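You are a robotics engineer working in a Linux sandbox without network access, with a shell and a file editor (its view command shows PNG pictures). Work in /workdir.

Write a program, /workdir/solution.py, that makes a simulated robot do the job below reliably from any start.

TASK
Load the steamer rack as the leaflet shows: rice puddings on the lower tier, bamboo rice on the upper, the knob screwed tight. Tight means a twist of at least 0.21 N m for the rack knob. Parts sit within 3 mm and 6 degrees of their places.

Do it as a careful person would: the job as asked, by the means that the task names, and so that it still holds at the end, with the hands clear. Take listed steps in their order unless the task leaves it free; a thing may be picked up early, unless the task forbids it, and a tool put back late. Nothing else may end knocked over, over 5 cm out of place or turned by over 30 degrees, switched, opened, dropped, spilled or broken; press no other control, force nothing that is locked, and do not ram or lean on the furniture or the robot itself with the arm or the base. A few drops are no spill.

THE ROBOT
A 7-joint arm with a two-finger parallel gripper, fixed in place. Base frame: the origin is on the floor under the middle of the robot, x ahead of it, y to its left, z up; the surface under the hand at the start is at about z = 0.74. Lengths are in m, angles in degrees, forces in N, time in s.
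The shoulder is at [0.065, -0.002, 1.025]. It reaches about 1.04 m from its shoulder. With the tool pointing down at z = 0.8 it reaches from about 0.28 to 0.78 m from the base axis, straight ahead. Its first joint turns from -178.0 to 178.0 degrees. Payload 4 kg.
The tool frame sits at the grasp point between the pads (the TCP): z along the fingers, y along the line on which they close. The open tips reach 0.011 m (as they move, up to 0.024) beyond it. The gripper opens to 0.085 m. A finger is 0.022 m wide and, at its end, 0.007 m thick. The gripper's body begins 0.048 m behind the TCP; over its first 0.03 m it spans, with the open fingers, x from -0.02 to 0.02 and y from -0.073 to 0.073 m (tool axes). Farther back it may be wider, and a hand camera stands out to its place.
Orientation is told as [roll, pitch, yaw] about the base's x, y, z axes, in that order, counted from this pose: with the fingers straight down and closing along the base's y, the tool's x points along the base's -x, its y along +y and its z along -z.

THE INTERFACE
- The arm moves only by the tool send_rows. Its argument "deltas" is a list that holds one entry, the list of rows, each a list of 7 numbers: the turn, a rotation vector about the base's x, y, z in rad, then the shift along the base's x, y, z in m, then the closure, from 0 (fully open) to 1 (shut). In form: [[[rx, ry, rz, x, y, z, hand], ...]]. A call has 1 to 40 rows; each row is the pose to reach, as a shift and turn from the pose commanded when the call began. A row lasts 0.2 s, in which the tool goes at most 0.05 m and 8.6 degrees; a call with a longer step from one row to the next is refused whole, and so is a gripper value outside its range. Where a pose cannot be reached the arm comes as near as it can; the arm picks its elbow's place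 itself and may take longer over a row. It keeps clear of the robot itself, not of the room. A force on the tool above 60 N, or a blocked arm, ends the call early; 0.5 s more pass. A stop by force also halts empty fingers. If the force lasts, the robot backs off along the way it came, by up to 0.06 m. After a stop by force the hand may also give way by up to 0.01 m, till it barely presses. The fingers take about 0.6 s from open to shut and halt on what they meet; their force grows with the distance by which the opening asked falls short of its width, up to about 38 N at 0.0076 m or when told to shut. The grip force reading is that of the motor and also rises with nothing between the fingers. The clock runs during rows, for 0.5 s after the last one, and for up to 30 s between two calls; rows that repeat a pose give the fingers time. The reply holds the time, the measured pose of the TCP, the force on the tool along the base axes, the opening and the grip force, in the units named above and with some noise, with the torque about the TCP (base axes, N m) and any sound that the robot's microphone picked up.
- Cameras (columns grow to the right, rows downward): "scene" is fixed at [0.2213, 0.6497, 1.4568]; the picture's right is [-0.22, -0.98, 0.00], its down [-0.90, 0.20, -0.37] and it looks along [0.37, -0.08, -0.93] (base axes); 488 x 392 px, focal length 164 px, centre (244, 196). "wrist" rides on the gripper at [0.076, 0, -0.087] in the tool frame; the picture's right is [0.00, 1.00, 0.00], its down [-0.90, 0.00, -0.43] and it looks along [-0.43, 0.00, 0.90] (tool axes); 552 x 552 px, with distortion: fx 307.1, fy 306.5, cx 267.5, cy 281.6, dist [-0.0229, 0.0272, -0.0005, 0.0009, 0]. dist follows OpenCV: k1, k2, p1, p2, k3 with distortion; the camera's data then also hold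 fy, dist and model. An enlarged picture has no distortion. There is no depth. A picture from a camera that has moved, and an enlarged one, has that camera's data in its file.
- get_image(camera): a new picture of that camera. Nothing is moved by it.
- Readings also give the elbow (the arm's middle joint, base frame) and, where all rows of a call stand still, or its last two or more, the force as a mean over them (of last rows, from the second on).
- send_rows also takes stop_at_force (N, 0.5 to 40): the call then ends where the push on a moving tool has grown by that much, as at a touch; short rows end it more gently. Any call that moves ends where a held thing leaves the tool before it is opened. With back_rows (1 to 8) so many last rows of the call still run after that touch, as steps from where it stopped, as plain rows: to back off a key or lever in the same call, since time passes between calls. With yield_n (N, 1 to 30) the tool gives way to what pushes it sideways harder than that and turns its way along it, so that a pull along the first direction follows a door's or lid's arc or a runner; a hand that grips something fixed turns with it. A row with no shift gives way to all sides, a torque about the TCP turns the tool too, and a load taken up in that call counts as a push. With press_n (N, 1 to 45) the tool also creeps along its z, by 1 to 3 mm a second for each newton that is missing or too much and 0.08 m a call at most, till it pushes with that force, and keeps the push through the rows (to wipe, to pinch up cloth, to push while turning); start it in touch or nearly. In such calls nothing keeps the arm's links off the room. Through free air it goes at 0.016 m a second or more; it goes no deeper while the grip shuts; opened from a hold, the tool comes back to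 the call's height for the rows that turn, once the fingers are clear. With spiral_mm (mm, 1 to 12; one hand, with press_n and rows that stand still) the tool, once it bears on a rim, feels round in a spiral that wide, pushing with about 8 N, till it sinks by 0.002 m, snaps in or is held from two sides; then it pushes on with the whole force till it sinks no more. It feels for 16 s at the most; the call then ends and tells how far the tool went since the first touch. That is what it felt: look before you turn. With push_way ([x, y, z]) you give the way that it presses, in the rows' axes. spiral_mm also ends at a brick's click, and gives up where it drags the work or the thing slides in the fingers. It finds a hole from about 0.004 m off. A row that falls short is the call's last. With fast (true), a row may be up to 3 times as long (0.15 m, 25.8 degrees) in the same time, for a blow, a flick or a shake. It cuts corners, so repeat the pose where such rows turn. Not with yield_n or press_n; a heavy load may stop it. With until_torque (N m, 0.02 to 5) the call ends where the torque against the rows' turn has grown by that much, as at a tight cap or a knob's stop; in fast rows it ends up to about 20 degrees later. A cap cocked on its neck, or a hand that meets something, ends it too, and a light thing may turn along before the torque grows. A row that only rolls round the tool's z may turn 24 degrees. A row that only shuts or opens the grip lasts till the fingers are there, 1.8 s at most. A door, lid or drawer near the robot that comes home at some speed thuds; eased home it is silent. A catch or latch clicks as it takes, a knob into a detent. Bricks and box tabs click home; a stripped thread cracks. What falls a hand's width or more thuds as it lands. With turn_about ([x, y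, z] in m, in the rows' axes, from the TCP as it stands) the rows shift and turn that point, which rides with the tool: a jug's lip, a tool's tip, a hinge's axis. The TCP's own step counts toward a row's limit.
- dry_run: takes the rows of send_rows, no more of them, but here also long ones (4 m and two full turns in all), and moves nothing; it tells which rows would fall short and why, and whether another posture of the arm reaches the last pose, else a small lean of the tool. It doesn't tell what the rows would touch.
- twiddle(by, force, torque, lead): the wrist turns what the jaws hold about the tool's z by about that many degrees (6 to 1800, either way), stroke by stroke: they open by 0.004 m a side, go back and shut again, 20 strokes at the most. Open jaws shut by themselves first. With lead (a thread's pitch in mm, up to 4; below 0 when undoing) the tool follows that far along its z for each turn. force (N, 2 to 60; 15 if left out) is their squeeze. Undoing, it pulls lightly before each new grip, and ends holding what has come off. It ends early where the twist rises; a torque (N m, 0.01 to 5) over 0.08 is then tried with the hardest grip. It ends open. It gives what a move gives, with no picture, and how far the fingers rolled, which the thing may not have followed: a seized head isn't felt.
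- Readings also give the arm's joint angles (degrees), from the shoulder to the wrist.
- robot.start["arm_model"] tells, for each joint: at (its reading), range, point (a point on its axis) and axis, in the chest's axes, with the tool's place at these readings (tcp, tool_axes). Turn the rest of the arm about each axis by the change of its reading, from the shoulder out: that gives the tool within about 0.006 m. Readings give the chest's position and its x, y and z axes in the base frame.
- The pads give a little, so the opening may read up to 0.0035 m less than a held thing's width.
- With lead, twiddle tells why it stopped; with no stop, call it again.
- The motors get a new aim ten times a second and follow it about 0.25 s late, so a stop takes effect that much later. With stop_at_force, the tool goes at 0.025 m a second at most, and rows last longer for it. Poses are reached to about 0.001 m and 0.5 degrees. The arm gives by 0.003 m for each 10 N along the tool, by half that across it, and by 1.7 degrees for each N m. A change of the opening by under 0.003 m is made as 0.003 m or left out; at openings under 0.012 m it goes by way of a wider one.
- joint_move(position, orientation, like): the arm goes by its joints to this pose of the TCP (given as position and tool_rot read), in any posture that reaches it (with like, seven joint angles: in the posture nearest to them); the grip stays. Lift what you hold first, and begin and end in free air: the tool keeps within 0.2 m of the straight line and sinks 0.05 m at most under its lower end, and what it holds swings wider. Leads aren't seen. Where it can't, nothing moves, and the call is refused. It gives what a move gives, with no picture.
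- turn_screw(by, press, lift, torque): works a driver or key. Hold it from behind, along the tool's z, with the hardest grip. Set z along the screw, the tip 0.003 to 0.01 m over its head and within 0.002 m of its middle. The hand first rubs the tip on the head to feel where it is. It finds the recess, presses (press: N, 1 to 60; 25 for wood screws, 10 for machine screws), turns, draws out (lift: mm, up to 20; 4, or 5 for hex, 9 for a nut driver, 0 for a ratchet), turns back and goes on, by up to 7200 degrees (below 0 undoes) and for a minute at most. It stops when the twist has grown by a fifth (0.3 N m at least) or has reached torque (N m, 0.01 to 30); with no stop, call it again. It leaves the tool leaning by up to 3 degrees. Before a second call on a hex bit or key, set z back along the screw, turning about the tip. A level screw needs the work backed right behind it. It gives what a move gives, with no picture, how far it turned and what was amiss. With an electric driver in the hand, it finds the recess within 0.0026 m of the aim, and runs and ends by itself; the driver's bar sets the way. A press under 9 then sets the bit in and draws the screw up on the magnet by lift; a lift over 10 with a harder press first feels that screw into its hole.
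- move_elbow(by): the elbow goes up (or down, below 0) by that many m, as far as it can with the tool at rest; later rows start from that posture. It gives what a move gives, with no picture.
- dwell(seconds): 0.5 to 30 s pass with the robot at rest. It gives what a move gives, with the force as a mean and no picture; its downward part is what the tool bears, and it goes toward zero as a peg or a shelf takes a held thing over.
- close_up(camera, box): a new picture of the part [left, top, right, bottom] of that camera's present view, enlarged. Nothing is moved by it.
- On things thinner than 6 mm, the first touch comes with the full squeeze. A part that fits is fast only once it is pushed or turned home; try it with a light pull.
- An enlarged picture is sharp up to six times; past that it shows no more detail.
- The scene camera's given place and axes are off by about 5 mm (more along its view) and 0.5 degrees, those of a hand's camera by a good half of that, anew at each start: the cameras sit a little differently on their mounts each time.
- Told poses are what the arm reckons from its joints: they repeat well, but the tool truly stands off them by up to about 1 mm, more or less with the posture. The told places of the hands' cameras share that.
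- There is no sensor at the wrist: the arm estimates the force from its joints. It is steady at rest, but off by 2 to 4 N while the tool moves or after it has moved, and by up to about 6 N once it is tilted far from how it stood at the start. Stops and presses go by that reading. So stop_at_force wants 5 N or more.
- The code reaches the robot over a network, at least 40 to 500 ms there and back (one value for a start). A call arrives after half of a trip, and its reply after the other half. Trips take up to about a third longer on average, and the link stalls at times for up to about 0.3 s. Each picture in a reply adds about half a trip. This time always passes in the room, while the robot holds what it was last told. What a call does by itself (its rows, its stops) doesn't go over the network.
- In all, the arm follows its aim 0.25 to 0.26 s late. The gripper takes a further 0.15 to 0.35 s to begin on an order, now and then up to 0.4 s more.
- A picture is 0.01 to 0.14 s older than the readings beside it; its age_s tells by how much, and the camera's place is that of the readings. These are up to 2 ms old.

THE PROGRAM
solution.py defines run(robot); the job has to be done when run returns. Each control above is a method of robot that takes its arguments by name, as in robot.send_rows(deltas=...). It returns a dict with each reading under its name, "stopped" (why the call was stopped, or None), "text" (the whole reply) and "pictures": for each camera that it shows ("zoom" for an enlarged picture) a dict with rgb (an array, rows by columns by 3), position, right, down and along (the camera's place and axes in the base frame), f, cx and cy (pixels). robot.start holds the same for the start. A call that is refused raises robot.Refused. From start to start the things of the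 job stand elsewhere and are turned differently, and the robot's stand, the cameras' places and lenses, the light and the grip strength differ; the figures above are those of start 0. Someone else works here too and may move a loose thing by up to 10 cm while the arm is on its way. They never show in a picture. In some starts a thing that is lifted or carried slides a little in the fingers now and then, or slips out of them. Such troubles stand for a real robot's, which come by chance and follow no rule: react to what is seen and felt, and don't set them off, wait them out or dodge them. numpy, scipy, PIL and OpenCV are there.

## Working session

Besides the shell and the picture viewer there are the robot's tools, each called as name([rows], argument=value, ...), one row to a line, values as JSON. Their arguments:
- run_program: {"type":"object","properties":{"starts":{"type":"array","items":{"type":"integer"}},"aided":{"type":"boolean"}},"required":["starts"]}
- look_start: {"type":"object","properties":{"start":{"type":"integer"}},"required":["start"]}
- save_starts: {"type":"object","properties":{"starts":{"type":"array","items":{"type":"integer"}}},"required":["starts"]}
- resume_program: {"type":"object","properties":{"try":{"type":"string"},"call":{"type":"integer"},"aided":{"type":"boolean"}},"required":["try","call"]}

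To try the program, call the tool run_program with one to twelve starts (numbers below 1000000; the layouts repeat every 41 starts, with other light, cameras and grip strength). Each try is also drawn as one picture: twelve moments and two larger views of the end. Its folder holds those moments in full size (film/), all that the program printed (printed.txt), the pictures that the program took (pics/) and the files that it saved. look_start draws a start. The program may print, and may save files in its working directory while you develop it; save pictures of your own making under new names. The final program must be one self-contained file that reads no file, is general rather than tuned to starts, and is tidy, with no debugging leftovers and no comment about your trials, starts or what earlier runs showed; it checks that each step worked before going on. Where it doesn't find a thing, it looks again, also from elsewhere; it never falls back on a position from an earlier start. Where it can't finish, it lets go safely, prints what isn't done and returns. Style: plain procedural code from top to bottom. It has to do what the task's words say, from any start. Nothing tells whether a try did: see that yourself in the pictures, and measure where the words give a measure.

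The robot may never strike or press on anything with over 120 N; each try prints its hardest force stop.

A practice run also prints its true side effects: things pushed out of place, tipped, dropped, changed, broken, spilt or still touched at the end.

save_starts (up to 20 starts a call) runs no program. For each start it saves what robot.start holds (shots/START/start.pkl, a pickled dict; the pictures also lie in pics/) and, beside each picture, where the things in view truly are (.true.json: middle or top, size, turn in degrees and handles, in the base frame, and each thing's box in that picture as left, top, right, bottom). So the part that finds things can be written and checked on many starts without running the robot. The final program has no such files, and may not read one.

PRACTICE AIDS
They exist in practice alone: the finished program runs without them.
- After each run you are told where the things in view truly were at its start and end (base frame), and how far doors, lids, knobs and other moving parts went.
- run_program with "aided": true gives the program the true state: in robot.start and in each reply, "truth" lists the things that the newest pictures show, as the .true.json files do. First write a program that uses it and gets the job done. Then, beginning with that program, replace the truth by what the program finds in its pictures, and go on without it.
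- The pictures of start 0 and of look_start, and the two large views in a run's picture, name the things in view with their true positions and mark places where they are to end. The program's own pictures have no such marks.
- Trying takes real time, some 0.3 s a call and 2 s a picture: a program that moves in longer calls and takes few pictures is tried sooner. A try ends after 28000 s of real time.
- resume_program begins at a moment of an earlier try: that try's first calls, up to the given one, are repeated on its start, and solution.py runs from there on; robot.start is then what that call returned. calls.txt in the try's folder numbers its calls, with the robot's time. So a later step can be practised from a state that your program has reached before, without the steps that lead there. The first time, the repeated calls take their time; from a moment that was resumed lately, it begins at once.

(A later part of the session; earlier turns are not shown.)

```bash
cd /workdir && cat main.py
```

```text
"""Load the steamer rack as its leaflet shows.

Onto the pan's post go: a tier, five rice puddings, a spacer, a tier, five bamboo rice tubes,
a spacer, the drip hood and the knob. Parts are found by matching their round edges in the
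wrist camera's pictures. Lengths are in m and angles in degrees unless said otherwise.

The tool's attitude is told by two angles: its heading, the direction in which the camera
stands out, and its lean toward that side. The fingers always close along a level line.
"""
from functools import lru_cache
from types import SimpleNamespace

import cv2
import numpy as np
from scipy.optimize import least_squares
from scipy.spatial.transform import Rotation

MM = 0.001
UP = np.array([0.0, 0.0, 1.0])

# ---------------------------------------------------------------- the parts

PLATE = 2.5 * MM            # a tier's face above its foot
SEAT_RADIUS = 57 * MM       # from a tier's hub to its five seats
COLLAR = 28 * MM            # the lower tier rests on the pan's collar
POST_TOP = 206 * MM
POST_RADIUS = 5 * MM
TRAY_FLOOR = 3.3 * MM
SKIRT = {"hood": 8 * MM}    # how far a part hangs below what carries it

# Edges are level circles (x, y, radius, height above the part's foot), in mm. One that a wall may
# hide also has the least and the greatest outward slope of the lines of sight along which it shows.
TIER_EDGES = [(0, 0, 11, 28), (0, 0, 5.5, 28), (0, 0, 84, 2.5)] + [
    (r * np.cos(np.radians(a + 72 * k)), r * np.sin(np.radians(a + 72 * k)), size, z)
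    for k in range(5)
    for r, a, size, z in [(57, 0, 23.1, 9.3)] + [(r, a, 2.8, 2.5) for r, a in (
        (22, 0), (45, 0), (57, 0), (69, 0), (57, 12.09), (57, -12.09),
        (26, 36), (40, 36), (55, 36), (73, 28.65), (73, 43.35))]]
EDGES = {
    "pan": [(0, 0, 91, 20), (0, 0, 88, 20), (0, 0, 12, 28), (0, 0, 83.2, 2.5, -np.inf, 0.25)],
    "tier": TIER_EDGES,
    "hood": [(0, 0, 87.8, 2.3), (0, 0, 11, 34), (0, 0, 5.5, 34)],
    "spacer": [(0, 0, 11, 40), (0, 0, 7.6, 40), (0, 0, 11, 0, 0, np.inf)],
    "cup": [(0, 0, 24.4, 41.7), (0, 0, 21.85, 41.7)],
    "tube": [(0, 0, 20.4, 51.7), (0, 0, 16.35, 51.7)],
    "knob": [(0, 0, 12, 24), (0, 0, 14.9, 20)],
}
COUNT = {"tier": 2, "pan": 1, "hood": 1, "cup": 5, "tube": 5, "spacer": 2, "knob": 1}
RADIUS = {"pan": 91 * MM, "tier": 84 * MM, "hood": 88 * MM, "spacer": 11 * MM, "knob": 15.5 * MM,
          "cup": 24.4 * MM, "tube": 20.4 * MM}
HEIGHT = {"pan": 20 * MM, "tier": 28 * MM, "hood": 34 * MM, "spacer": 40 * MM, "knob": 24 * MM,
          "cup": 41.7 * MM, "tube": 51.7 * MM}
# The room that a part takes, as columns (radius, top) in mm.
OUTLINE = {"pan": [(91, 20), (5, 206)], "tier": [(84, 10), (11, 28)], "hood": [(88, 10), (11, 34)],
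           "spacer": [(11, 40)], "knob": [(15.5, 24)], "cup": [(24.4, 42)], "tube": [(20.4, 52)]}
# Where a part is taken: its width there, the height above its foot of the point that lies
# between the pads, and how far the fingertips reach beyond that point.
GRIP = {"tier": (22 * MM, 21 * MM, 10 * MM), "hood": (22 * MM, 29 * MM, 10 * MM),
        "spacer": (22 * MM, 33 * MM, 10 * MM), "knob": (31 * MM, 14 * MM, 10 * MM),
        "cup": (48.8 * MM, 41.7 * MM, 17 * MM), "tube": (40.8 * MM, 41.7 * MM, 12 * MM)}

# ---------------------------------------------------------------- the robot

TOOL_DOWN = np.diag([-1.0, 1.0, -1.0])
SHOULDER = np.array([0.06, 0.0, 1.025])
UPPER_ARM, FOREARM, WRIST_TO_TCP = 0.4208, 0.3143, 0.3095
REACH = 0.727               # from the shoulder to the wrist, with the elbow still bent
FULL_GAP = 85 * MM
OPENING = 14 * MM           # the fingers go down to a part this much wider than it
HOVER = 30 * MM             # a pudding or a tube comes in from the side this high over its seat
POST_LEAN = 39              # with this lean the post passes by the hand
TRAVEL = 0.28               # height of the TCP above the table at which all clears the post
# The hand behind the fingers, as boxes (x from, x to, half width, z from, z to) in mm.
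HAND_BOXES = [(-20, 20, 68, -78, -25), (-62, -37, 16, -119, -82), (60, 92, 20, -95, -79),
              (60, 103, 20, -115, -95), (40, 95, 46, -165, -135)]
HAND_BARRELS = [(38, -140, -78), (46, -220, -140)]

S = SimpleNamespace()       # what is known of the robot and the table just now


class Trouble(Exception):
    """A step did not go as it should."""


class Part:
    """A part's kind, the middle of its foot, its axes, and how well a picture bore them out."""

    def __init__(self, kind, at, axes, score=0.0):
        self.kind, self.at, self.axes, self.score = kind, at, axes, float(score)


# ---------------------------------------------------------------- geometry

def wrap(angle, period=360):
    return (angle + period / 2) % period - period / 2


def level(angle):
    """The level unit vector of a direction."""
    return np.array([np.cos(np.radians(angle)), np.sin(np.radians(angle)), 0.0])


def direction(vector):
    return np.degrees(np.arctan2(vector[1], vector[0]))


def azimuth(point):
    return direction(point - SHOULDER)


def apart(a, b):
    """The distance of two points as seen from above."""
    return np.hypot(a[0] - b[0], a[1] - b[1])


def spin(angle):
    return Rotation.from_euler("z", angle, degrees=True).as_matrix()


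def tilt_of(axes):
    return np.degrees(np.arccos(min(1.0, axes[2, 2])))


def tool_axes(heading, lean):
    return Rotation.from_euler("yz", [-lean, heading - 180], degrees=True).as_matrix() @ TOOL_DOWN


def fingertips(gap):
    """How far the fingertips reach beyond the TCP at an opening."""
    return np.sqrt(0.057 ** 2 - (gap / 2 - 0.005) ** 2) - 0.033


# ---------------------------------------------------------------- moving

def note(reply):
    """Take over the readings of a reply."""
    S.at = np.array(reply["position"])
    S.axes = Rotation.from_euler("xyz", reply["tool_rot"], degrees=True).as_matrix() @ TOOL_DOWN
    S.heading += wrap(direction(S.axes[:, 1]) + 90 - S.heading)
    S.lean = np.degrees(np.arcsin(-S.axes[2, 0]))
    S.gap = reply["finger_gap"]
    S.force = np.array(reply["force"])
    return reply


def within_reach(point, axes):
    """The point, drawn toward the robot as far as the arm's length asks for."""
    wrist = point - WRIST_TO_TCP * axes[:, 2] - SHOULDER
    excess = np.hypot(wrist[0], wrist[1]) - np.sqrt(REACH ** 2 - wrist[2] ** 2)
    return point - max(excess, 0.0) * level(direction(wrist))


def move(goal, heading, lean, step=0.045, guard=None):
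    """Ease the TCP to a pose, in an arc round the base. Tells whether it went all the way."""
    heading = azimuth(goal) + wrap(heading - azimuth(goal))
    first = np.array([apart(S.at, SHOULDER), azimuth(S.at), S.at[2], S.heading, S.lean])
    last = np.array([apart(goal, SHOULDER), azimuth(goal), goal[2], heading, lean])
    change = last - first
    way = np.linalg.norm([change[0], np.radians(change[1]) * max(first[0], last[0]), change[2]])
    way += WRIST_TO_TCP * np.radians(abs(change[4]) + abs(change[3] * np.sin(np.radians(lean)))) / 2
    turn = np.hypot(change[3], change[4])
    legs = int(max(way / step / 25, turn / 180)) + 1
    count = int(1.5 * max(way / step, turn / 7.5) / legs) + 2
    for leg in range(legs):
        rows = []
        for t in np.arange(1, count + 1) / count:
            out, round_, z, row_heading, row_lean = first + (leg + t * t * (3 - 2 * t)) / legs * change
            axes = tool_axes(row_heading, row_lean)
            point = within_reach(SHOULDER * [1, 1, 0] + out * level(round_) + z * UP, axes)
            rows.append([*Rotation.from_matrix(axes @ S.axes.T).as_rotvec(), *(point - S.at), S.closure])
        stops = {"stop_at_force": guard} if guard else {}
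        reply = note(S.robot.send_rows(deltas=[np.array(rows).tolist()], **stops))
        if S.held and S.gap < GRIP[S.held.kind][0] - 9 * MM:
            lost, S.held = S.held, None
            raise Trouble(f"the {lost.kind} slipped out of the fingers")
        if reply["stopped"] or np.linalg.norm(S.at - point) > 5 * MM or np.abs(S.axes - axes).max() > 0.05:
            return False
    return True


def go(goal, heading, lean):
    """A move through free air, which nothing should stop."""
    for _ in range(2):
        if move(goal, heading, lean):
            return
    raise Trouble("the arm was stopped on its way")


def rise():
    """Go straight up until the hand and what it holds clear the post."""
    if S.at[2] < S.table + TRAVEL - 0.01:
        go(np.array([*S.at[:2], S.table + TRAVEL]), S.heading, S.lean)


def travel(goal, heading, lean):
    """Go up, across above the post, and down to a pose."""
    rise()
    height = max(goal[2], S.table + TRAVEL)
    ends = [(S.at, wrap(S.heading - azimuth(S.at)), S.lean), (goal, wrap(heading - azimuth(goal)), lean)]
    # The wrist cannot bend far enough to lean the hand away from the robot: it passes there upright.
    upright = not S.held and (ends[0][1] * ends[1][1] < 0 or min(abs(ends[0][1]), abs(ends[1][1])) < 60)
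    for point, turn, tilt in ends:
        if tilt > 20 and (upright or apart(point, SHOULDER) > 0.72 and apart(S.at, goal) > 0.15):
            corner = SHOULDER + min(apart(point, SHOULDER), 0.64) * level(azimuth(point))
            go(np.array([*corner[:2], max(point[2], height)]), azimuth(point) + turn, 0 if upright else tilt)
    go(np.array([*goal[:2], height]), heading, lean)
    if goal[2] < height:
        go(goal, heading, lean)


def settle(goal, heading, lean):
    """Go to a pose nearby and take out what the arm leaves over."""
    for _ in range(3):
        go(goal, heading, lean)
        if np.linalg.norm(S.at - goal) < 0.8 * MM:
            break
    if np.linalg.norm(S.at - goal) > 2 * MM:
        raise Trouble("a pose is out of reach")


def set_gap(gap):
    S.closure = float(np.clip(1 - gap / FULL_GAP, 0, 1))
    note(S.robot.send_rows(deltas=[[[0, 0, 0, 0, 0, 0, S.closure]] * 2]))


# ---------------------------------------------------------------- pictures

def take_picture(box):
    """An enlarged wrist picture, with the camera's corrected pose and what may block its view."""
    raw = S.robot.close_up(camera="wrist", box=[int(v) for v in box])["pictures"]["zoom"]
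    told = Rotation.from_matrix(np.array([raw["right"], raw["down"], raw["along"]]).T).as_matrix()
    return SimpleNamespace(
        rgb=np.asarray(raw["rgb"], np.float32), f=raw["f"], centre=np.array([raw["cx"], raw["cy"]]) - 0.5,
        at=raw["position"] + told @ S.camera_shift, axes=told @ S.camera_turn,
        scene=S.rack + ([in_hand()] if S.held else []), tcp=S.at, tool=S.axes, gap=S.gap)


def look(point, half):
    """A picture of what lies within `half` of a point."""
    seen = S.mount_axes.T @ (S.axes.T @ (point - S.at) - S.mount)
    depth = max(seen[2], 0.02)
    size = min(S.frame) / 2
    reach = np.clip(S.focal * half * np.linalg.norm(seen) / depth ** 2, size / 6, size)
    middle = np.clip(S.principal + S.focal * seen[:2] / depth, reach, S.frame - reach)
    return take_picture([*(middle - reach), *(middle + reach)])


def viewpoint(point, height, back, heading, lean):
    """Where the TCP is when the camera stands `height` above a point and `back` from it."""
    return point + height * UP + back * level(heading) - tool_axes(heading, lean) @ S.mount


def project(pic, points):
    """The pixels and the depths of points."""
    seen = (points - pic.at) @ pic.axes
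    depth = np.maximum(seen[..., 2], 1e-3)
    return pic.centre + pic.f * seen[..., :2] / depth[..., None], depth


def in_view(pic, pixels):
    return ((pixels > 3) & (pixels < np.array(pic.rgb.shape[1::-1]) - 4)).all(-1)


def sample(image, pixels):
    return cv2.remap(image, pixels.astype(np.float32), None, cv2.INTER_LINEAR, borderMode=cv2.BORDER_REPLICATE)


def edge_field(rgb, valid):
    """At each pixel, the edge's normal as a vector of twice its angle: long only at a sharp edge."""
    def tensor(blur):
        image = cv2.GaussianBlur(np.sqrt(rgb + 4), (0, 0), blur)
        gx, gy = cv2.Sobel(image, -1, 1, 0), cv2.Sobel(image, -1, 0, 1)
        return (gx * gx + gy * gy).sum(2), np.dstack([(gx * gx - gy * gy).sum(2), 2 * (gx * gy).sum(2)])

    energy, field = tensor(0.8)
    sharp = np.clip(energy - 1.3 * tensor(2.5)[0], 0, None)
    floor = 4 * np.percentile(energy[valid], 30) + 0.3 if valid.any() else 1
    return (field * (valid * sharp / (sharp + floor) / (energy + 1e-6))[..., None]).astype(np.float32)


def hidden(pic, points, parts):
    """Which of the points lie behind the fingers or one of these parts."""
    rays = points - pic.at
    behind = np.zeros(len(points), bool)
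    eye, toward = (pic.at - pic.tcp) @ pic.tool, rays @ pic.tool
    for face in (11 * MM, -11 * MM):
        share = (face - eye[0]) / toward[:, 0]
        _, y, z = (eye + share[:, None] * toward).T
        back, out = fingertips(pic.gap) - z, np.abs(y) - pic.gap / 2
        behind |= (share > 0) & (share < 1) & (back > 0) & (out > 0) & (out < 9 * MM + 0.7 * back)
    for part in parts:
        to_axis = (part.at - pic.at)[:2]
        nearest = rays[:, :2] @ to_axis / (rays[:, :2] ** 2).sum(1)
        for radius, top in OUTLINE[part.kind]:
            enter, leave = ((part.at[2] + z - pic.at[2]) / rays[:, 2] for z in (top * MM, 0))
            share = np.clip(nearest, enter, np.minimum(leave, 1))
            behind |= (enter < 1) & (np.linalg.norm(share[:, None] * rays[:, :2] - to_axis, axis=1) < radius * MM)
    return behind


@lru_cache
def edge_points(kind):
    """Points on a part's edges, their outward normals, and the slopes between which they show."""
    points, normals, slopes = [], [], []
    for x, y, radius, z, *shows in EDGES[kind]:
        count = 8 if radius == 2.8 else int(24 + radius * 1.5)
        normals += [level(a) for a in np.arange(count) * 360 / count]
        points += [(np.array([x, y, z]) + radius * normal) * MM for normal in normals[-count:]]
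        slopes += [shows or (-np.inf, np.inf)] * count
    return np.array(points), np.array(normals), np.array(slopes)


def shown(pic, part):
    """Which of a part's edge points a picture can show."""
    points, normals, slopes = edge_points(part.kind)
    placed = part.at + points @ part.axes.T
    outward = ((pic.at - placed) * (normals @ part.axes.T)).sum(1) / (pic.at - placed)[:, 2]
    others = [other for other in pic.scene if other.kind != part.kind or np.linalg.norm(other.at - part.at) > 0.035]
    return ((outward > slopes[:, 0]) & (outward < slopes[:, 1])
            & in_view(pic, project(pic, placed)[0]) & ~hidden(pic, placed, others))


def search(pic, guess, half, cell, yaws, count, spacing):
    """The best fits of a part shifted by up to `half` from a guess and turned by one of the yaws."""
    points, normals, _ = edge_points(guess.kind)
    inner, rim = int(half / cell), int(RADIUS[guess.kind] / cell) + 4
    steps = np.arange(-inner - rim, inner + rim + 1) * cell
    grid = guess.at + np.dstack(np.meshgrid(steps, steps)) @ guess.axes[:, :2].T
    fields = {}
< truncated lines 331-557 >
...rn in (0, 90, -90):
        heading = azimuth(top.at) + turn
        travel(viewpoint(S.pan.at, 0.46, 0, heading, -20), heading, -20)
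        pic = look(top.at, 0.21)
        yaws = np.arange(-36, 36, 2.0) if top.kind == "tier" else (0,)
        for guess in search(pic, Part(top.kind, top.at, top.axes), 0.13, 1.2 * MM, yaws, 3, 0.02):
            follow(top, guess)
            fit = locate(pic, top, 4 * MM, rise_slack=1 * MM, tilt_slack=1.5)
            if fit.score > 0.6:
                return follow(top, fit)
    raise Trouble("the rack was not found")


# ---------------------------------------------------------------- room for the hand

@lru_cache
def hand_points(gap):
    """Points on the outside of the hand, in the tool's frame."""
    tip, side = fingertips(gap) / MM, gap / 2 / MM
    points = [(x, y, z) for x0, x1, half, z0, z1 in HAND_BOXES for x in np.linspace(x0, x1, 5)
              for y in np.linspace(-half, half, half // 5 + 2) for z in np.linspace(z0, z1, 3)]
    points += [(x, sign * (side + out), tip - back) for x in (-11, 0, 11) for sign in (-1, 1)
               for out, back in ((0, 0), (7, 0), (10, 20), (22, 35))]
    points += [(*(radius * level(a)[:2]), z) for radius, z0, z1 in HAND_BARRELS
               for a in range(0, 360, 12) for z in np.linspace(z0, z1, 7)]
    return np.array(points) * MM


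def clearance(point, axes, gap, ignored):
    """How near the hand comes to the parts, and to the leaflet that leans behind them."""
    hand = point + hand_points(gap) @ axes.T
    columns = np.array([(*part.at[:2], radius * MM, part.at[2] + top * MM) for part in S.loose + S.rack
                        if part not in ignored for radius, top in OUTLINE[part.kind]])
    sideways = np.linalg.norm(hand[:, None, :2] - columns[:, :2], axis=2) - columns[:, 2]
    limit = max(apart(S.pan.at, SHOULDER) + 0.11, apart(point, SHOULDER) + 0.045)
    behind = limit + 0.3 * (hand[:, 2] - S.table) - np.linalg.norm(hand[:, :2] - SHOULDER[:2], axis=1)
    return min(np.maximum(sideways, hand[:, 2:] - columns[:, 3]).min(), behind.min())


def strain(point, axes):
    """How far a pose lies outside of what the arm does with ease; 0 within."""
    wrist = point - WRIST_TO_TCP * axes[:, 2] - SHOULDER
    length = np.linalg.norm(wrist)
    slope = np.arcsin(wrist[2] / length) - np.arccos(
        np.clip((FOREARM ** 2 + length ** 2 - UPPER_ARM ** 2) / (2 * FOREARM * length), -1, 1))
    forearm = np.cos(slope) * level(direction(wrist)) + np.sin(slope) * UP
    bend = np.degrees(np.arccos(forearm @ axes[:, 2]))
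    return sum(max(0, excess) for excess in (
        3 * (length - REACH) / MM, (length - REACH) / MM / 10 + 1.5, (0.29 - length) / MM / 2, 25 - bend, bend - 105))


def merit(part, heading, lean, lift, ignored):
    """How well the hand can hold a part where it stands, and go up by `lift` from there."""
    point, axes = grip_point(part, heading, lean), tool_axes(heading, lean)
    room = clearance(point, axes, GRIP[part.kind][0] + OPENING, ignored)
    return min(room / MM, 15) - max(strain(point, axes), strain(point + lift * UP, axes))


# ---------------------------------------------------------------- taking and carrying

def grip_point(part, heading, lean):
    """Where the TCP is when the fingers hold a part as they should."""
    width, height, beyond = GRIP[part.kind]
    return part.at + height * part.axes[:, 2] - (fingertips(width) - beyond) * tool_axes(heading, lean)[:, 2]


def in_hand():
    """The held part as it hangs just now."""
    return Part(S.held.kind, S.at + S.axes @ S.held.at, S.axes @ S.held.axes)


def hold(part):
    """Take note of how a part sits in the fingers."""
    S.held = Part(part.kind, S.axes.T @ (part.at - S.at), S.axes.T @ part.axes)


def carry_point(place, heading, lean):
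    """Where the TCP is when the held part's foot is at a place."""
    return place - tool_axes(heading, lean) @ S.held.at


def look_at(part, margin=0.02):
    return look(part.at + HEIGHT[part.kind] / 2 * UP, max(RADIUS[part.kind], HEIGHT[part.kind] / 2) + margin)


def grasp(part, heading, lean):
    """Go down over a part with open fingers and close them on it."""
    goal = grip_point(part, heading, lean)
    settle(goal + 0.03 * UP, heading, lean)
    if not move(goal, heading, lean, step=0.006, guard=8):
        raise Trouble(f"the hand met something on its way down to the {part.kind}")
    set_gap(0)
    if abs(S.gap - GRIP[part.kind][0]) > 6 * MM:
        raise Trouble(f"the fingers missed the {part.kind}")
    hold(part)


def pick(part, heading, lean):
    """Look at a loose part from just above, take it and lift it."""
    set_gap(GRIP[part.kind][0] + OPENING)
    travel(grip_point(part, heading, lean) + 0.07 * UP, heading, lean)
    pic = look_at(part)
    fit = locate(pic, part, 0.012, rise_slack=1 * MM)
    if fit.score < 0.55 or not looks_right(pic, fit):
        raise Trouble(f"the {part.kind} is not where it was")
    part.at, part.axes = fit.at, fit.axes
    grasp(part, heading, lean)
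    S.loose.remove(part)
    S.origin = (part, heading, lean)
    go(S.at + 0.02 * UP, heading, lean)


def check_grip():
    """See how the held part sits in the fingers now."""
    part = in_hand()
    fit = locate(look_at(part, 0.012), part, 6 * MM, rises=np.arange(0, -13, -3) * MM,
                 rise_slack=3 * MM, tilt_slack=2)
    if fit.score > 0.3:
        hold(fit)


def set_down(place, heading, lean):
    """Lower the held part gently until it rests at about this place; tells where its foot got to."""
    move(carry_point(place + 4 * MM * UP, heading, lean), heading, lean, step=0.006, guard=8)
    move(carry_point(place - 3 * MM * UP, heading, lean), heading, lean, step=0.0012, guard=5)
    return in_hand()


def release(opening):
    width, S.held = S.gap, None
    set_gap(width + opening)


def let_go():
    """Free the hand: what it holds goes back to where it came from."""
    if S.held:
        part, heading, lean = S.origin
        travel(carry_point(part.at + 0.03 * UP, heading, lean), heading, lean)
        set_down(part.at, heading, lean)
        release(OPENING)
        S.loose.append(part)
    elif S.closure == 1:
        set_gap(S.gap + OPENING)
    rise()


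# ---------------------------------------------------------------- parts that go onto the post

def next_foot(kind):
    """Where the foot of the next part on the post comes to lie."""
    below = [part for part in S.rack if part.kind in ("tier", "spacer", "hood")]
    top = COLLAR + sum(HEIGHT[part.kind] - SKIRT.get(part.kind, 0) for part in below)
    return np.array([*S.pan.at[:2], S.table + top - SKIRT.get(kind, 0)])


def plan_threading(kind):
    """Which part to take, and the hand's headings at the part and at the post."""
    target, plans = Part(kind, next_foot(kind), np.eye(3)), []
    tiers = [direction(part.axes[:, 0]) for part in S.rack if part.kind == "tier"]
    yaw = tiers[0] if tiers else azimuth(S.pan.at) + 180

    def options(part, side, ignored):
        lift = S.table + TRAVEL - 0.03 - part.at[2]
        return [(azimuth(part.at) + side * turn,
                 merit(part, azimuth(part.at) + side * turn, POST_LEAN, lift, ignored) - abs(turn - 130) / 30)
                for turn in range(69, 166, 3)]

    for side in (1, -1):
        at_post = options(target, side, [part for part in S.rack if part.kind in ("pan", "spacer")])
        for part in loose(kind):
            for take, first in options(part, side, [part]):
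                for put, second in at_post:
                    askew = wrap(direction(part.axes[:, 0]) + put - take - yaw, 72) if kind == "tier" else 0
                    if abs(askew) <= 1.5:
                        plans.append((min(first, second) + (first + second) / 10, part, take, put - askew))
    return max(plans, key=lambda plan: plan[0])[1:]


def find_pan(heading, lean):
    """With a part in the hand, look past it at the pan's rim."""
    spot = carry_point(S.pan.at + 0.1 * level(heading), heading, lean)
    travel(np.array([*spot[:2], S.table + TRAVEL]), heading, lean)
    fit = locate(look(S.pan.at + 0.02 * UP, 0.11), S.pan, 0.02)
    if fit.score < 0.55:
        raise Trouble("the pan is not where it was")
    follow(S.pan, fit)


def lower_over_post(heading, lean):
    """Bring the held part's bore over the post's tip and past the step below the thread."""
    for ahead, aside in ((0, 0), (1.5, 0), (-1.5, 0), (0, 1.5), (0, -1.5), (3, 0), (-3, 0)):
        tip = S.pan.at + POST_TOP * UP + (ahead * level(heading) + aside * level(heading + 90)) * MM
        settle(carry_point(tip + 6 * MM * UP, heading, lean), heading, lean)
        if move(carry_point(tip - 34 * MM * UP, heading, lean), heading, lean, step=0.003, guard=6):
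            return
        go(S.at + (tip[2] + 6 * MM - in_hand().at[2]) * UP, heading, lean)
    raise Trouble(f"the {S.held.kind} does not go onto the post")


def thread(kind):
    """Put a tier, a spacer or the hood onto the post and lower it all the way."""
    part, take, heading = plan_threading(kind)
    pick(part, take, POST_LEAN)
    find_pan(heading, POST_LEAN)
    check_grip()
    lower_over_post(heading, POST_LEAN)
    foot = next_foot(kind)
    placed = set_down(foot, heading, POST_LEAN)
    if placed.at[2] > foot[2] + 5 * MM:
        raise Trouble(f"the {kind} sticks on the post")
    release(OPENING)
    go(S.at + 0.07 * UP, heading, POST_LEAN)
    placed = Part(kind, foot, spin(direction(placed.axes[:, 0])))
    S.rack.append(locate(look_at(placed), placed, 8 * MM, rise_slack=3 * MM, tilt_slack=2))


# ---------------------------------------------------------------- puddings and bamboo rice

def seat(number):
    """The middle of a seat on the uppermost tier."""
    tier = top_of_rack()
    return tier.at + tier.axes @ (SEAT_RADIUS * level(72 * number) + PLATE * UP)


def plan_seating(kind):
    """Which part goes to which seat, with the hand's two headings and its lean."""
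    free = [n for n in range(5) if all(part.kind != kind or apart(part.at, seat(n)) > 0.03 for part in S.rack)]
    number = max(free, key=lambda n: apart(seat(n), SHOULDER))
    part = min(loose(kind), key=lambda part: apart(part.at, SHOULDER))
    target, outward, plans = Part(kind, seat(number), np.eye(3)), direction(seat(number) - S.pan.at), []
    for lean in range(-12, 17, 4):
        second, put = max((merit(target, outward + turn, lean, HOVER, []), outward + turn)
                          for turn in range(-56, 57, 4) if abs(wrap(outward + turn - azimuth(target.at))) <= 160)
        side = np.sign(wrap(put - azimuth(target.at)))
        first, take = max((merit(part, azimuth(part.at) + turn, lean, 0.07, [part]) - abs(turn - 140 * side) / 150,
                           azimuth(part.at) + turn) for turn in range(-160, 161, 8))
        plans.append((min(first, second) + (first + second) / 10 - abs(lean) / 4, take, put, lean))
    return (part, number, *max(plans)[1:])


def find_tier(pic, half):
    """Take the uppermost tier's pose from a picture; an uneven load tilts it on the post."""
    tier = top_of_rack()
    guesses = (tier, Part("tier", tier.at, spin(direction(tier.axes[:, 0]))))
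    fit = max((locate(pic, guess, half, rise_slack=1 * MM, tilt_slack=2) for guess in guesses),
              key=lambda fit: fit.score)
    if fit.score > 0.6:
        follow(tier, fit)
    return fit.score > 0.6


def load(kind):
    """Set a pudding or a tube into a free seat."""
    part, number, take, heading, lean = plan_seating(kind)
    pick(part, take, lean)
    travel(np.array([*S.pan.at[:2], S.table + TRAVEL]), heading, lean)
    if not find_tier(look_at(top_of_rack()), 0.02):
        raise Trouble("the rack is not where it was")
    check_grip()
    aside = 0.055 * level(heading)
    travel(carry_point(seat(number) + HOVER * UP + aside, heading, lean), heading, lean)
    settle(carry_point(seat(number) + HOVER * UP, heading, lean), heading, lean)
    find_tier(look_at(top_of_rack(), 0), 4 * MM)
    check_grip()
    settle(carry_point(seat(number) + 12 * MM * UP, heading, lean), heading, lean)
    move(carry_point(seat(number), heading, lean), heading, lean, step=0.002, guard=6)
    release(9 * MM)
    go(S.at + HOVER * UP, heading, lean)
    placed = Part(kind, seat(number), np.eye(3))
    S.rack.append(locate(look_at(placed), placed, 10 * MM, rises=(0, -5 * MM), rise_slack=3 * MM, tilt_slack=5))
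    go(S.at + aside, heading, lean)


# ---------------------------------------------------------------- the knob

def screw_knob(kind):
    """Set the knob onto the thread and turn it tight."""
    knob = loose(kind)[0]
    take = max((merit(knob, azimuth(knob.at) + turn, 0, 0.07, [knob]) - abs(abs(turn) - 100) / 100,
                azimuth(knob.at) + turn) for turn in range(-160, 161, 8))[1]
    pick(knob, take, 0)
    heading = azimuth(S.pan.at) + wrap(take - azimuth(knob.at))
    travel(np.array([*S.pan.at[:2], S.table + TRAVEL]), heading, 0)
    hood = top_of_rack()
    follow(hood, locate(look_at(hood), hood, 0.02, rise_slack=2 * MM, tilt_slack=2))
    fit = locate(look(S.pan.at + POST_TOP * UP, 0.02), Part("tip", S.pan.at, np.eye(3)), 4 * MM)
    check_grip()
    tip = fit.at + POST_TOP * UP
    settle(carry_point(tip + 4 * MM * UP, heading, 0), heading, 0)
    move(carry_point(tip - 10 * MM * UP, heading, 0), heading, 0, step=0.001, guard=5)
    S.held = None
    for _ in range(4):
        note(S.robot.twiddle(by=1800, force=15, torque=0.3, lead=1))
        take_picture([0, 0, *S.frame])


# ---------------------------------------------------------------- the job

def begin(robot):
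    """Start from the robot's first readings."""
    start = robot.start
    S.robot, S.held, S.closure, S.table = robot, None, 0.0, 0.74
    S.heading = azimuth(np.array(start["position"])) + start["joint angles"][6]
    note(start)
    wrist = start["pictures"]["wrist"]
    S.mount = S.axes.T @ (wrist["position"] - S.at)
    S.mount_axes = S.axes.T @ Rotation.from_matrix(
        np.array([wrist["right"], wrist["down"], wrist["along"]]).T).as_matrix()
    S.focal, S.principal = wrist["f"], np.array([wrist["cx"], wrist["cy"]])
    S.frame = np.array(wrist["rgb"].shape[1::-1])
    S.camera_shift, S.camera_turn = np.zeros(3), np.eye(3)
    S.loose, S.rack = [], []


def insist(step, kind):
    """Do a step; after a trouble, free the hand, find everything anew and try again."""
    for attempt in range(4):
        try:
            if attempt:
                find_rack()
                survey([kind])
            step(kind)
            return True
        except Trouble as trouble:
            print(f"{kind}: {trouble}")
            let_go()
    return False


STEPS = ([(thread, "tier")] + 5 * [(load, "cup")] + [(thread, "spacer"), (thread, "tier")] + 5 * [(load, "tube")]
         + [(thread, "spacer"), (thread, "hood"), (screw_knob, "knob")])


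def run(robot):
    begin(robot)
    find_parts()
    for step, kind in STEPS:
        if not insist(step, kind):
            break
    rise()
```

```bash
cd /workdir && cat wrap.py build.py x_knob.py lg.sh
```

```text
# ======== DEV WRAPPER ========
import pickle as _pk, time as _time, traceback as _tb
_LOG = open("log.txt", "w")
_D = dict(n=0, call=0, clock=0.0, truth=[], npic=0)
def _log(*a):
    _LOG.write(f"[{_D['call']:3d} {_D['clock']:6.1f}] " + " ".join(str(x) for x in a) + "\n"); _LOG.flush()
def _f(v, k=1000, d=1):
    return "(" + " ".join(f"{x * k:.{d}f}" for x in v) + ")"
class _Robot:
    def __init__(s, r):
        s.r = r; s.start = r.start; s.Refused = r.Refused
    def __getattr__(s, name):
        def call(**kw):
            _D['call'] += 1
            r = getattr(s.r, name)(**kw)
            _D['clock'] = r.get('clock', _D['clock']) or _D['clock']
            if r.get('truth'): _D['truth'] = r['truth']
            if name in ('close_up', 'get_image'):
                return r
            extra = {k: v for k, v in kw.items() if k != 'deltas'}
            last = kw['deltas'][0][-1] if 'deltas' in kw else None
            if 'position' in r:
                err = _f(np.array(r['position']) - S.at - last[3:6]) if last else ''
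                _log(name, f"n={len(kw['deltas'][0])} d={_f(last[3:6])} h={last[6]:.2f}" if last else '', extra or '', '->', _f(np.array(r['position']) - [0, 0, .74]), 'err', err,
                     'F', _f(r['force'], 1), 'T', _f(r['torque'], 1, 2), f"gap {r['finger_gap'] * 1000:.1f}/{r['finger_force']:.0f}", 'j', _f(r['joint angles'], 1, 0), r['stopped'] or '')
            odd = [l for l in r['text'].split('\n') if l.split(':')[0] not in ('clock', 'position', 'tool_rot', 'force', 'torque', 'finger_gap', 'finger_force', 'joint angles', 'elbow', 'chest position', 'chest axes') and not l.startswith('truth')]
            odd = [l for l in odd if l.strip() and not l.startswith(('joints allow', 'mean force'))]
            if odd: _log('   TEXT', ' | '.join(odd)[:600])
            return r
        return call
def _truth_near(kind, at):
    T = _D['truth']
    T = T.get('things', T) if isinstance(T, dict) else T
    ts = [t for t in T if isinstance(t, dict) and kind in t.get('name', '')]
    if not ts: return ''
    t = min(ts, key=lambda t: np.linalg.norm(np.array(t['centre']) - at))
    return f"TRUE d={_f(at[:2] - t['centre'][:2])} z{t['foot_top_z'][0] * 1000 - 740:.0f} tilt{t.get('tilt')} yaw{t.get('yaw')}"
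_locate = locate
def locate(pic, part, *a, **k):
    kind, guess = part.kind, part.at
    fit = _locate(pic, part, *a, **k)
    _D['n'] += 1
    im = np.clip(pic.rgb, 0, 255).astype(np.uint8).copy()
    px, _ = project(pic, fit.at + edge_points(kind)[0] @ fit.axes.T)
    for u in px[shown(pic, fit)]:
        im[int(round(u[1])), int(round(u[0]))] = (0, 255, 0); im[int(round(u[1])) + 1, int(round(u[0]))] = (0, 160, 0)
    cv2.putText(im, f"{_D['n']} {kind} {fit.score:.2f}", (5, 22), 0, 0.8, (255, 255, 0), 2)
    cv2.imwrite(f"ov_{_D['n']:03d}.jpg", im[..., ::-1])
    _pk.dump(dict(pic={**vars(pic), 'rgb': pic.rgb.astype(np.uint8), 'scene': [vars(p) for p in pic.scene]}, kind=kind, guess=vars(part), a=a, k=k, fit=vars(fit), caller=[f.name for f in _tb.extract_stack()[:-1] if f.name[0] != '<'][-1], held=vars(S.held) if S.held else None), open(f"fit_{_D['n']:03d}.pkl", 'wb'))
    _log(f"  FIT#{_D['n']} {[f.name for f in _tb.extract_stack()[:-1] if f.name[0] != '<'][-1]} {kind} s={fit.score:.2f} at {_f(fit.at - [0, 0, .74])} off {_f(fit.at - guess)} up {_f(np.degrees(fit.axes[:2, 2]), 1)} yaw {direction(fit.axes[:, 0]):.1f}", _truth_near(kind, fit.at))
    return fit
def _traced(fn, show=lambda r: ''):
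    def call(*a, **k):
        _log('>>', fn.__name__, *[x.kind + _f(x.at) if isinstance(x, Part) else (round(x, 1) if isinstance(x, float) else x) for x in a])
        r = fn(*a, **k)
        if show(r): _log('<<', fn.__name__, show(r))
        return r
    return call
survey = _traced(survey, lambda r: ' '.join(f"\n      {p.kind}{_f(p.at[:2], 1000, 0)} {p.score:.2f} {_truth_near(p.kind, p.at)}" for p in S.loose))
calibrate = _traced(calibrate, lambda r: f"{r} shift {_f(S.camera_shift)} turn {_f(Rotation.from_matrix(S.camera_turn).as_rotvec(), 57.3, 2)} table {S.table:.4f}")
for _n in ('pick', 'thread', 'load', 'screw_knob', 'lower_over_post', 'pull_pan', 'let_go', 'find_rack'):
    if _n in globals(): globals()[_n] = _traced(globals()[_n])
_ti = Trouble.__init__
def _tinit(s, *a):
    _log('!! TROUBLE', *a); Exception.__init__(s, *a)
Trouble.__init__ = _tinit
def _state():
    return _pk.dumps({k: v for k, v in vars(S).items() if k != 'robot'}) if False else {k: ([vars(p) for p in v] if k in ('loose', 'rack') else vars(v) if isinstance(v, Part) else v) for k, v in vars(S).items() if k not in ('robot', 'origin')}
def _snap(fn):
    def call(*a, **k):
        _pk.dump(_state(), open(f"state_{_D['call']:03d}.pkl", 'wb'))
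        return fn(*a, **k)
    return call
for _n in ('thread', 'load', 'screw_knob'):
    globals()[_n] = _snap(globals()[_n])
STEPS = [(globals()[f.__name__], k) for f, k in STEPS]
_run = run
def run(robot):
    try:
        _run(_Robot(robot))
    except Exception:
        _log(_tb.format_exc()); print(_tb.format_exc()[-700:])
    print('calls', _D['call'], 'clock', _D['clock'])
import sys,base64
s=open('main.py').read()+open('wrap.py').read()
if len(sys.argv)>1:
    # build.py run_start call stepindex [extra.py]
    a,b=sys.argv[1].split('_')
    blob=base64.b64encode(open(f'runs/{int(a):03d}_start{b}/state_{int(sys.argv[2]):03d}.pkl','rb').read()).decode()
    s+=f'''
import base64 as _b64
def begin(robot):
    st = _pk.loads(_b64.b64decode("{blob}"))
    vars(S).update(st); S.robot = robot
    S.loose = [Part(**p) for p in st['loose']]; S.rack = [Part(**p) for p in st['rack']]; S.pan = S.rack[0]
    _D['call'] = {int(sys.argv[2])}
find_parts = lambda: None
STEPS = STEPS[{int(sys.argv[3])}:]
'''
    if len(sys.argv)>4: s+=open(sys.argv[4]).read()
open('solution.py','w').write(s)
def _xk(kind):
    knob = loose(kind)[0]
    take = max((merit(knob, azimuth(knob.at) + turn, 0, 0.07, [knob]) - abs(abs(turn) - 100) / 100,
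                azimuth(knob.at) + turn) for turn in range(-160, 161, 8))[1]
    pick(knob, take, 0)
    heading = azimuth(S.pan.at) + 100
    travel(np.array([*S.pan.at[:2], S.table + TRAVEL]), heading, 0)
    hood = top_of_rack()
    follow(hood, locate(look_at(hood), hood, 0.02, rise_slack=2 * MM, tilt_slack=2))
    check_grip()
    tip = hood.at + hood.axes[:, 2] * HEIGHT['hood']; tip[2] = S.table + POST_TOP
    settle(carry_point(tip + 4 * MM * UP, heading, 0), heading, 0)
    move(carry_point(tip - 14 * MM * UP, heading, 0), heading, 0, step=0.001, guard=5)
    _log('foot', _f(in_hand().at - [0, 0, S.table]))
    S.held = None
    for _ in range(5):
        r = note(S.robot.twiddle(by=1800, force=15, torque=0.15, lead=1))
        _log(r['stopped'], S.heading, {k: v for k, v in r.items() if k not in ('text', 'truth', 'pictures')})
        if r['stopped']: break
    S.heading = azimuth(S.at) + wrap(S.heading - azimuth(S.at))
    S.closure = 1 - S.gap / FULL_GAP
    note(S.robot.dwell(seconds=1))
    set_gap(0)
    note(S.robot.dwell(seconds=1))
    for k in range(24):
        r = note(S.robot.send_rows(deltas=[[[0, 0, -np.radians(3), 0, 0, 0, 1]] * 4]))
        _log('   heading', round(S.heading, 2), _truth_near('hood', S.at))
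        if k % 4 == 3:
            S.robot.get_image(camera='scene'); _log([(t['name'], t['yaw']) for t in _D['truth'] if 'knob' in t['name'] or 'pan' in t['name'] or 'hood' in t['name']])
    set_gap(0.045)
STEPS = [(_xk, 'knob')]
#!/bin/bash
# lg.sh run start : condensed log
d=runs/$(printf %03d $1)_start$2
grep "FIT\|>>\|!!\|TEXT\|twiddle\|<< cal" $d/log.txt | grep -v "FIT.*calibrate\|stopped in row.*as was asked" | cut -c1-${3:-170}
```

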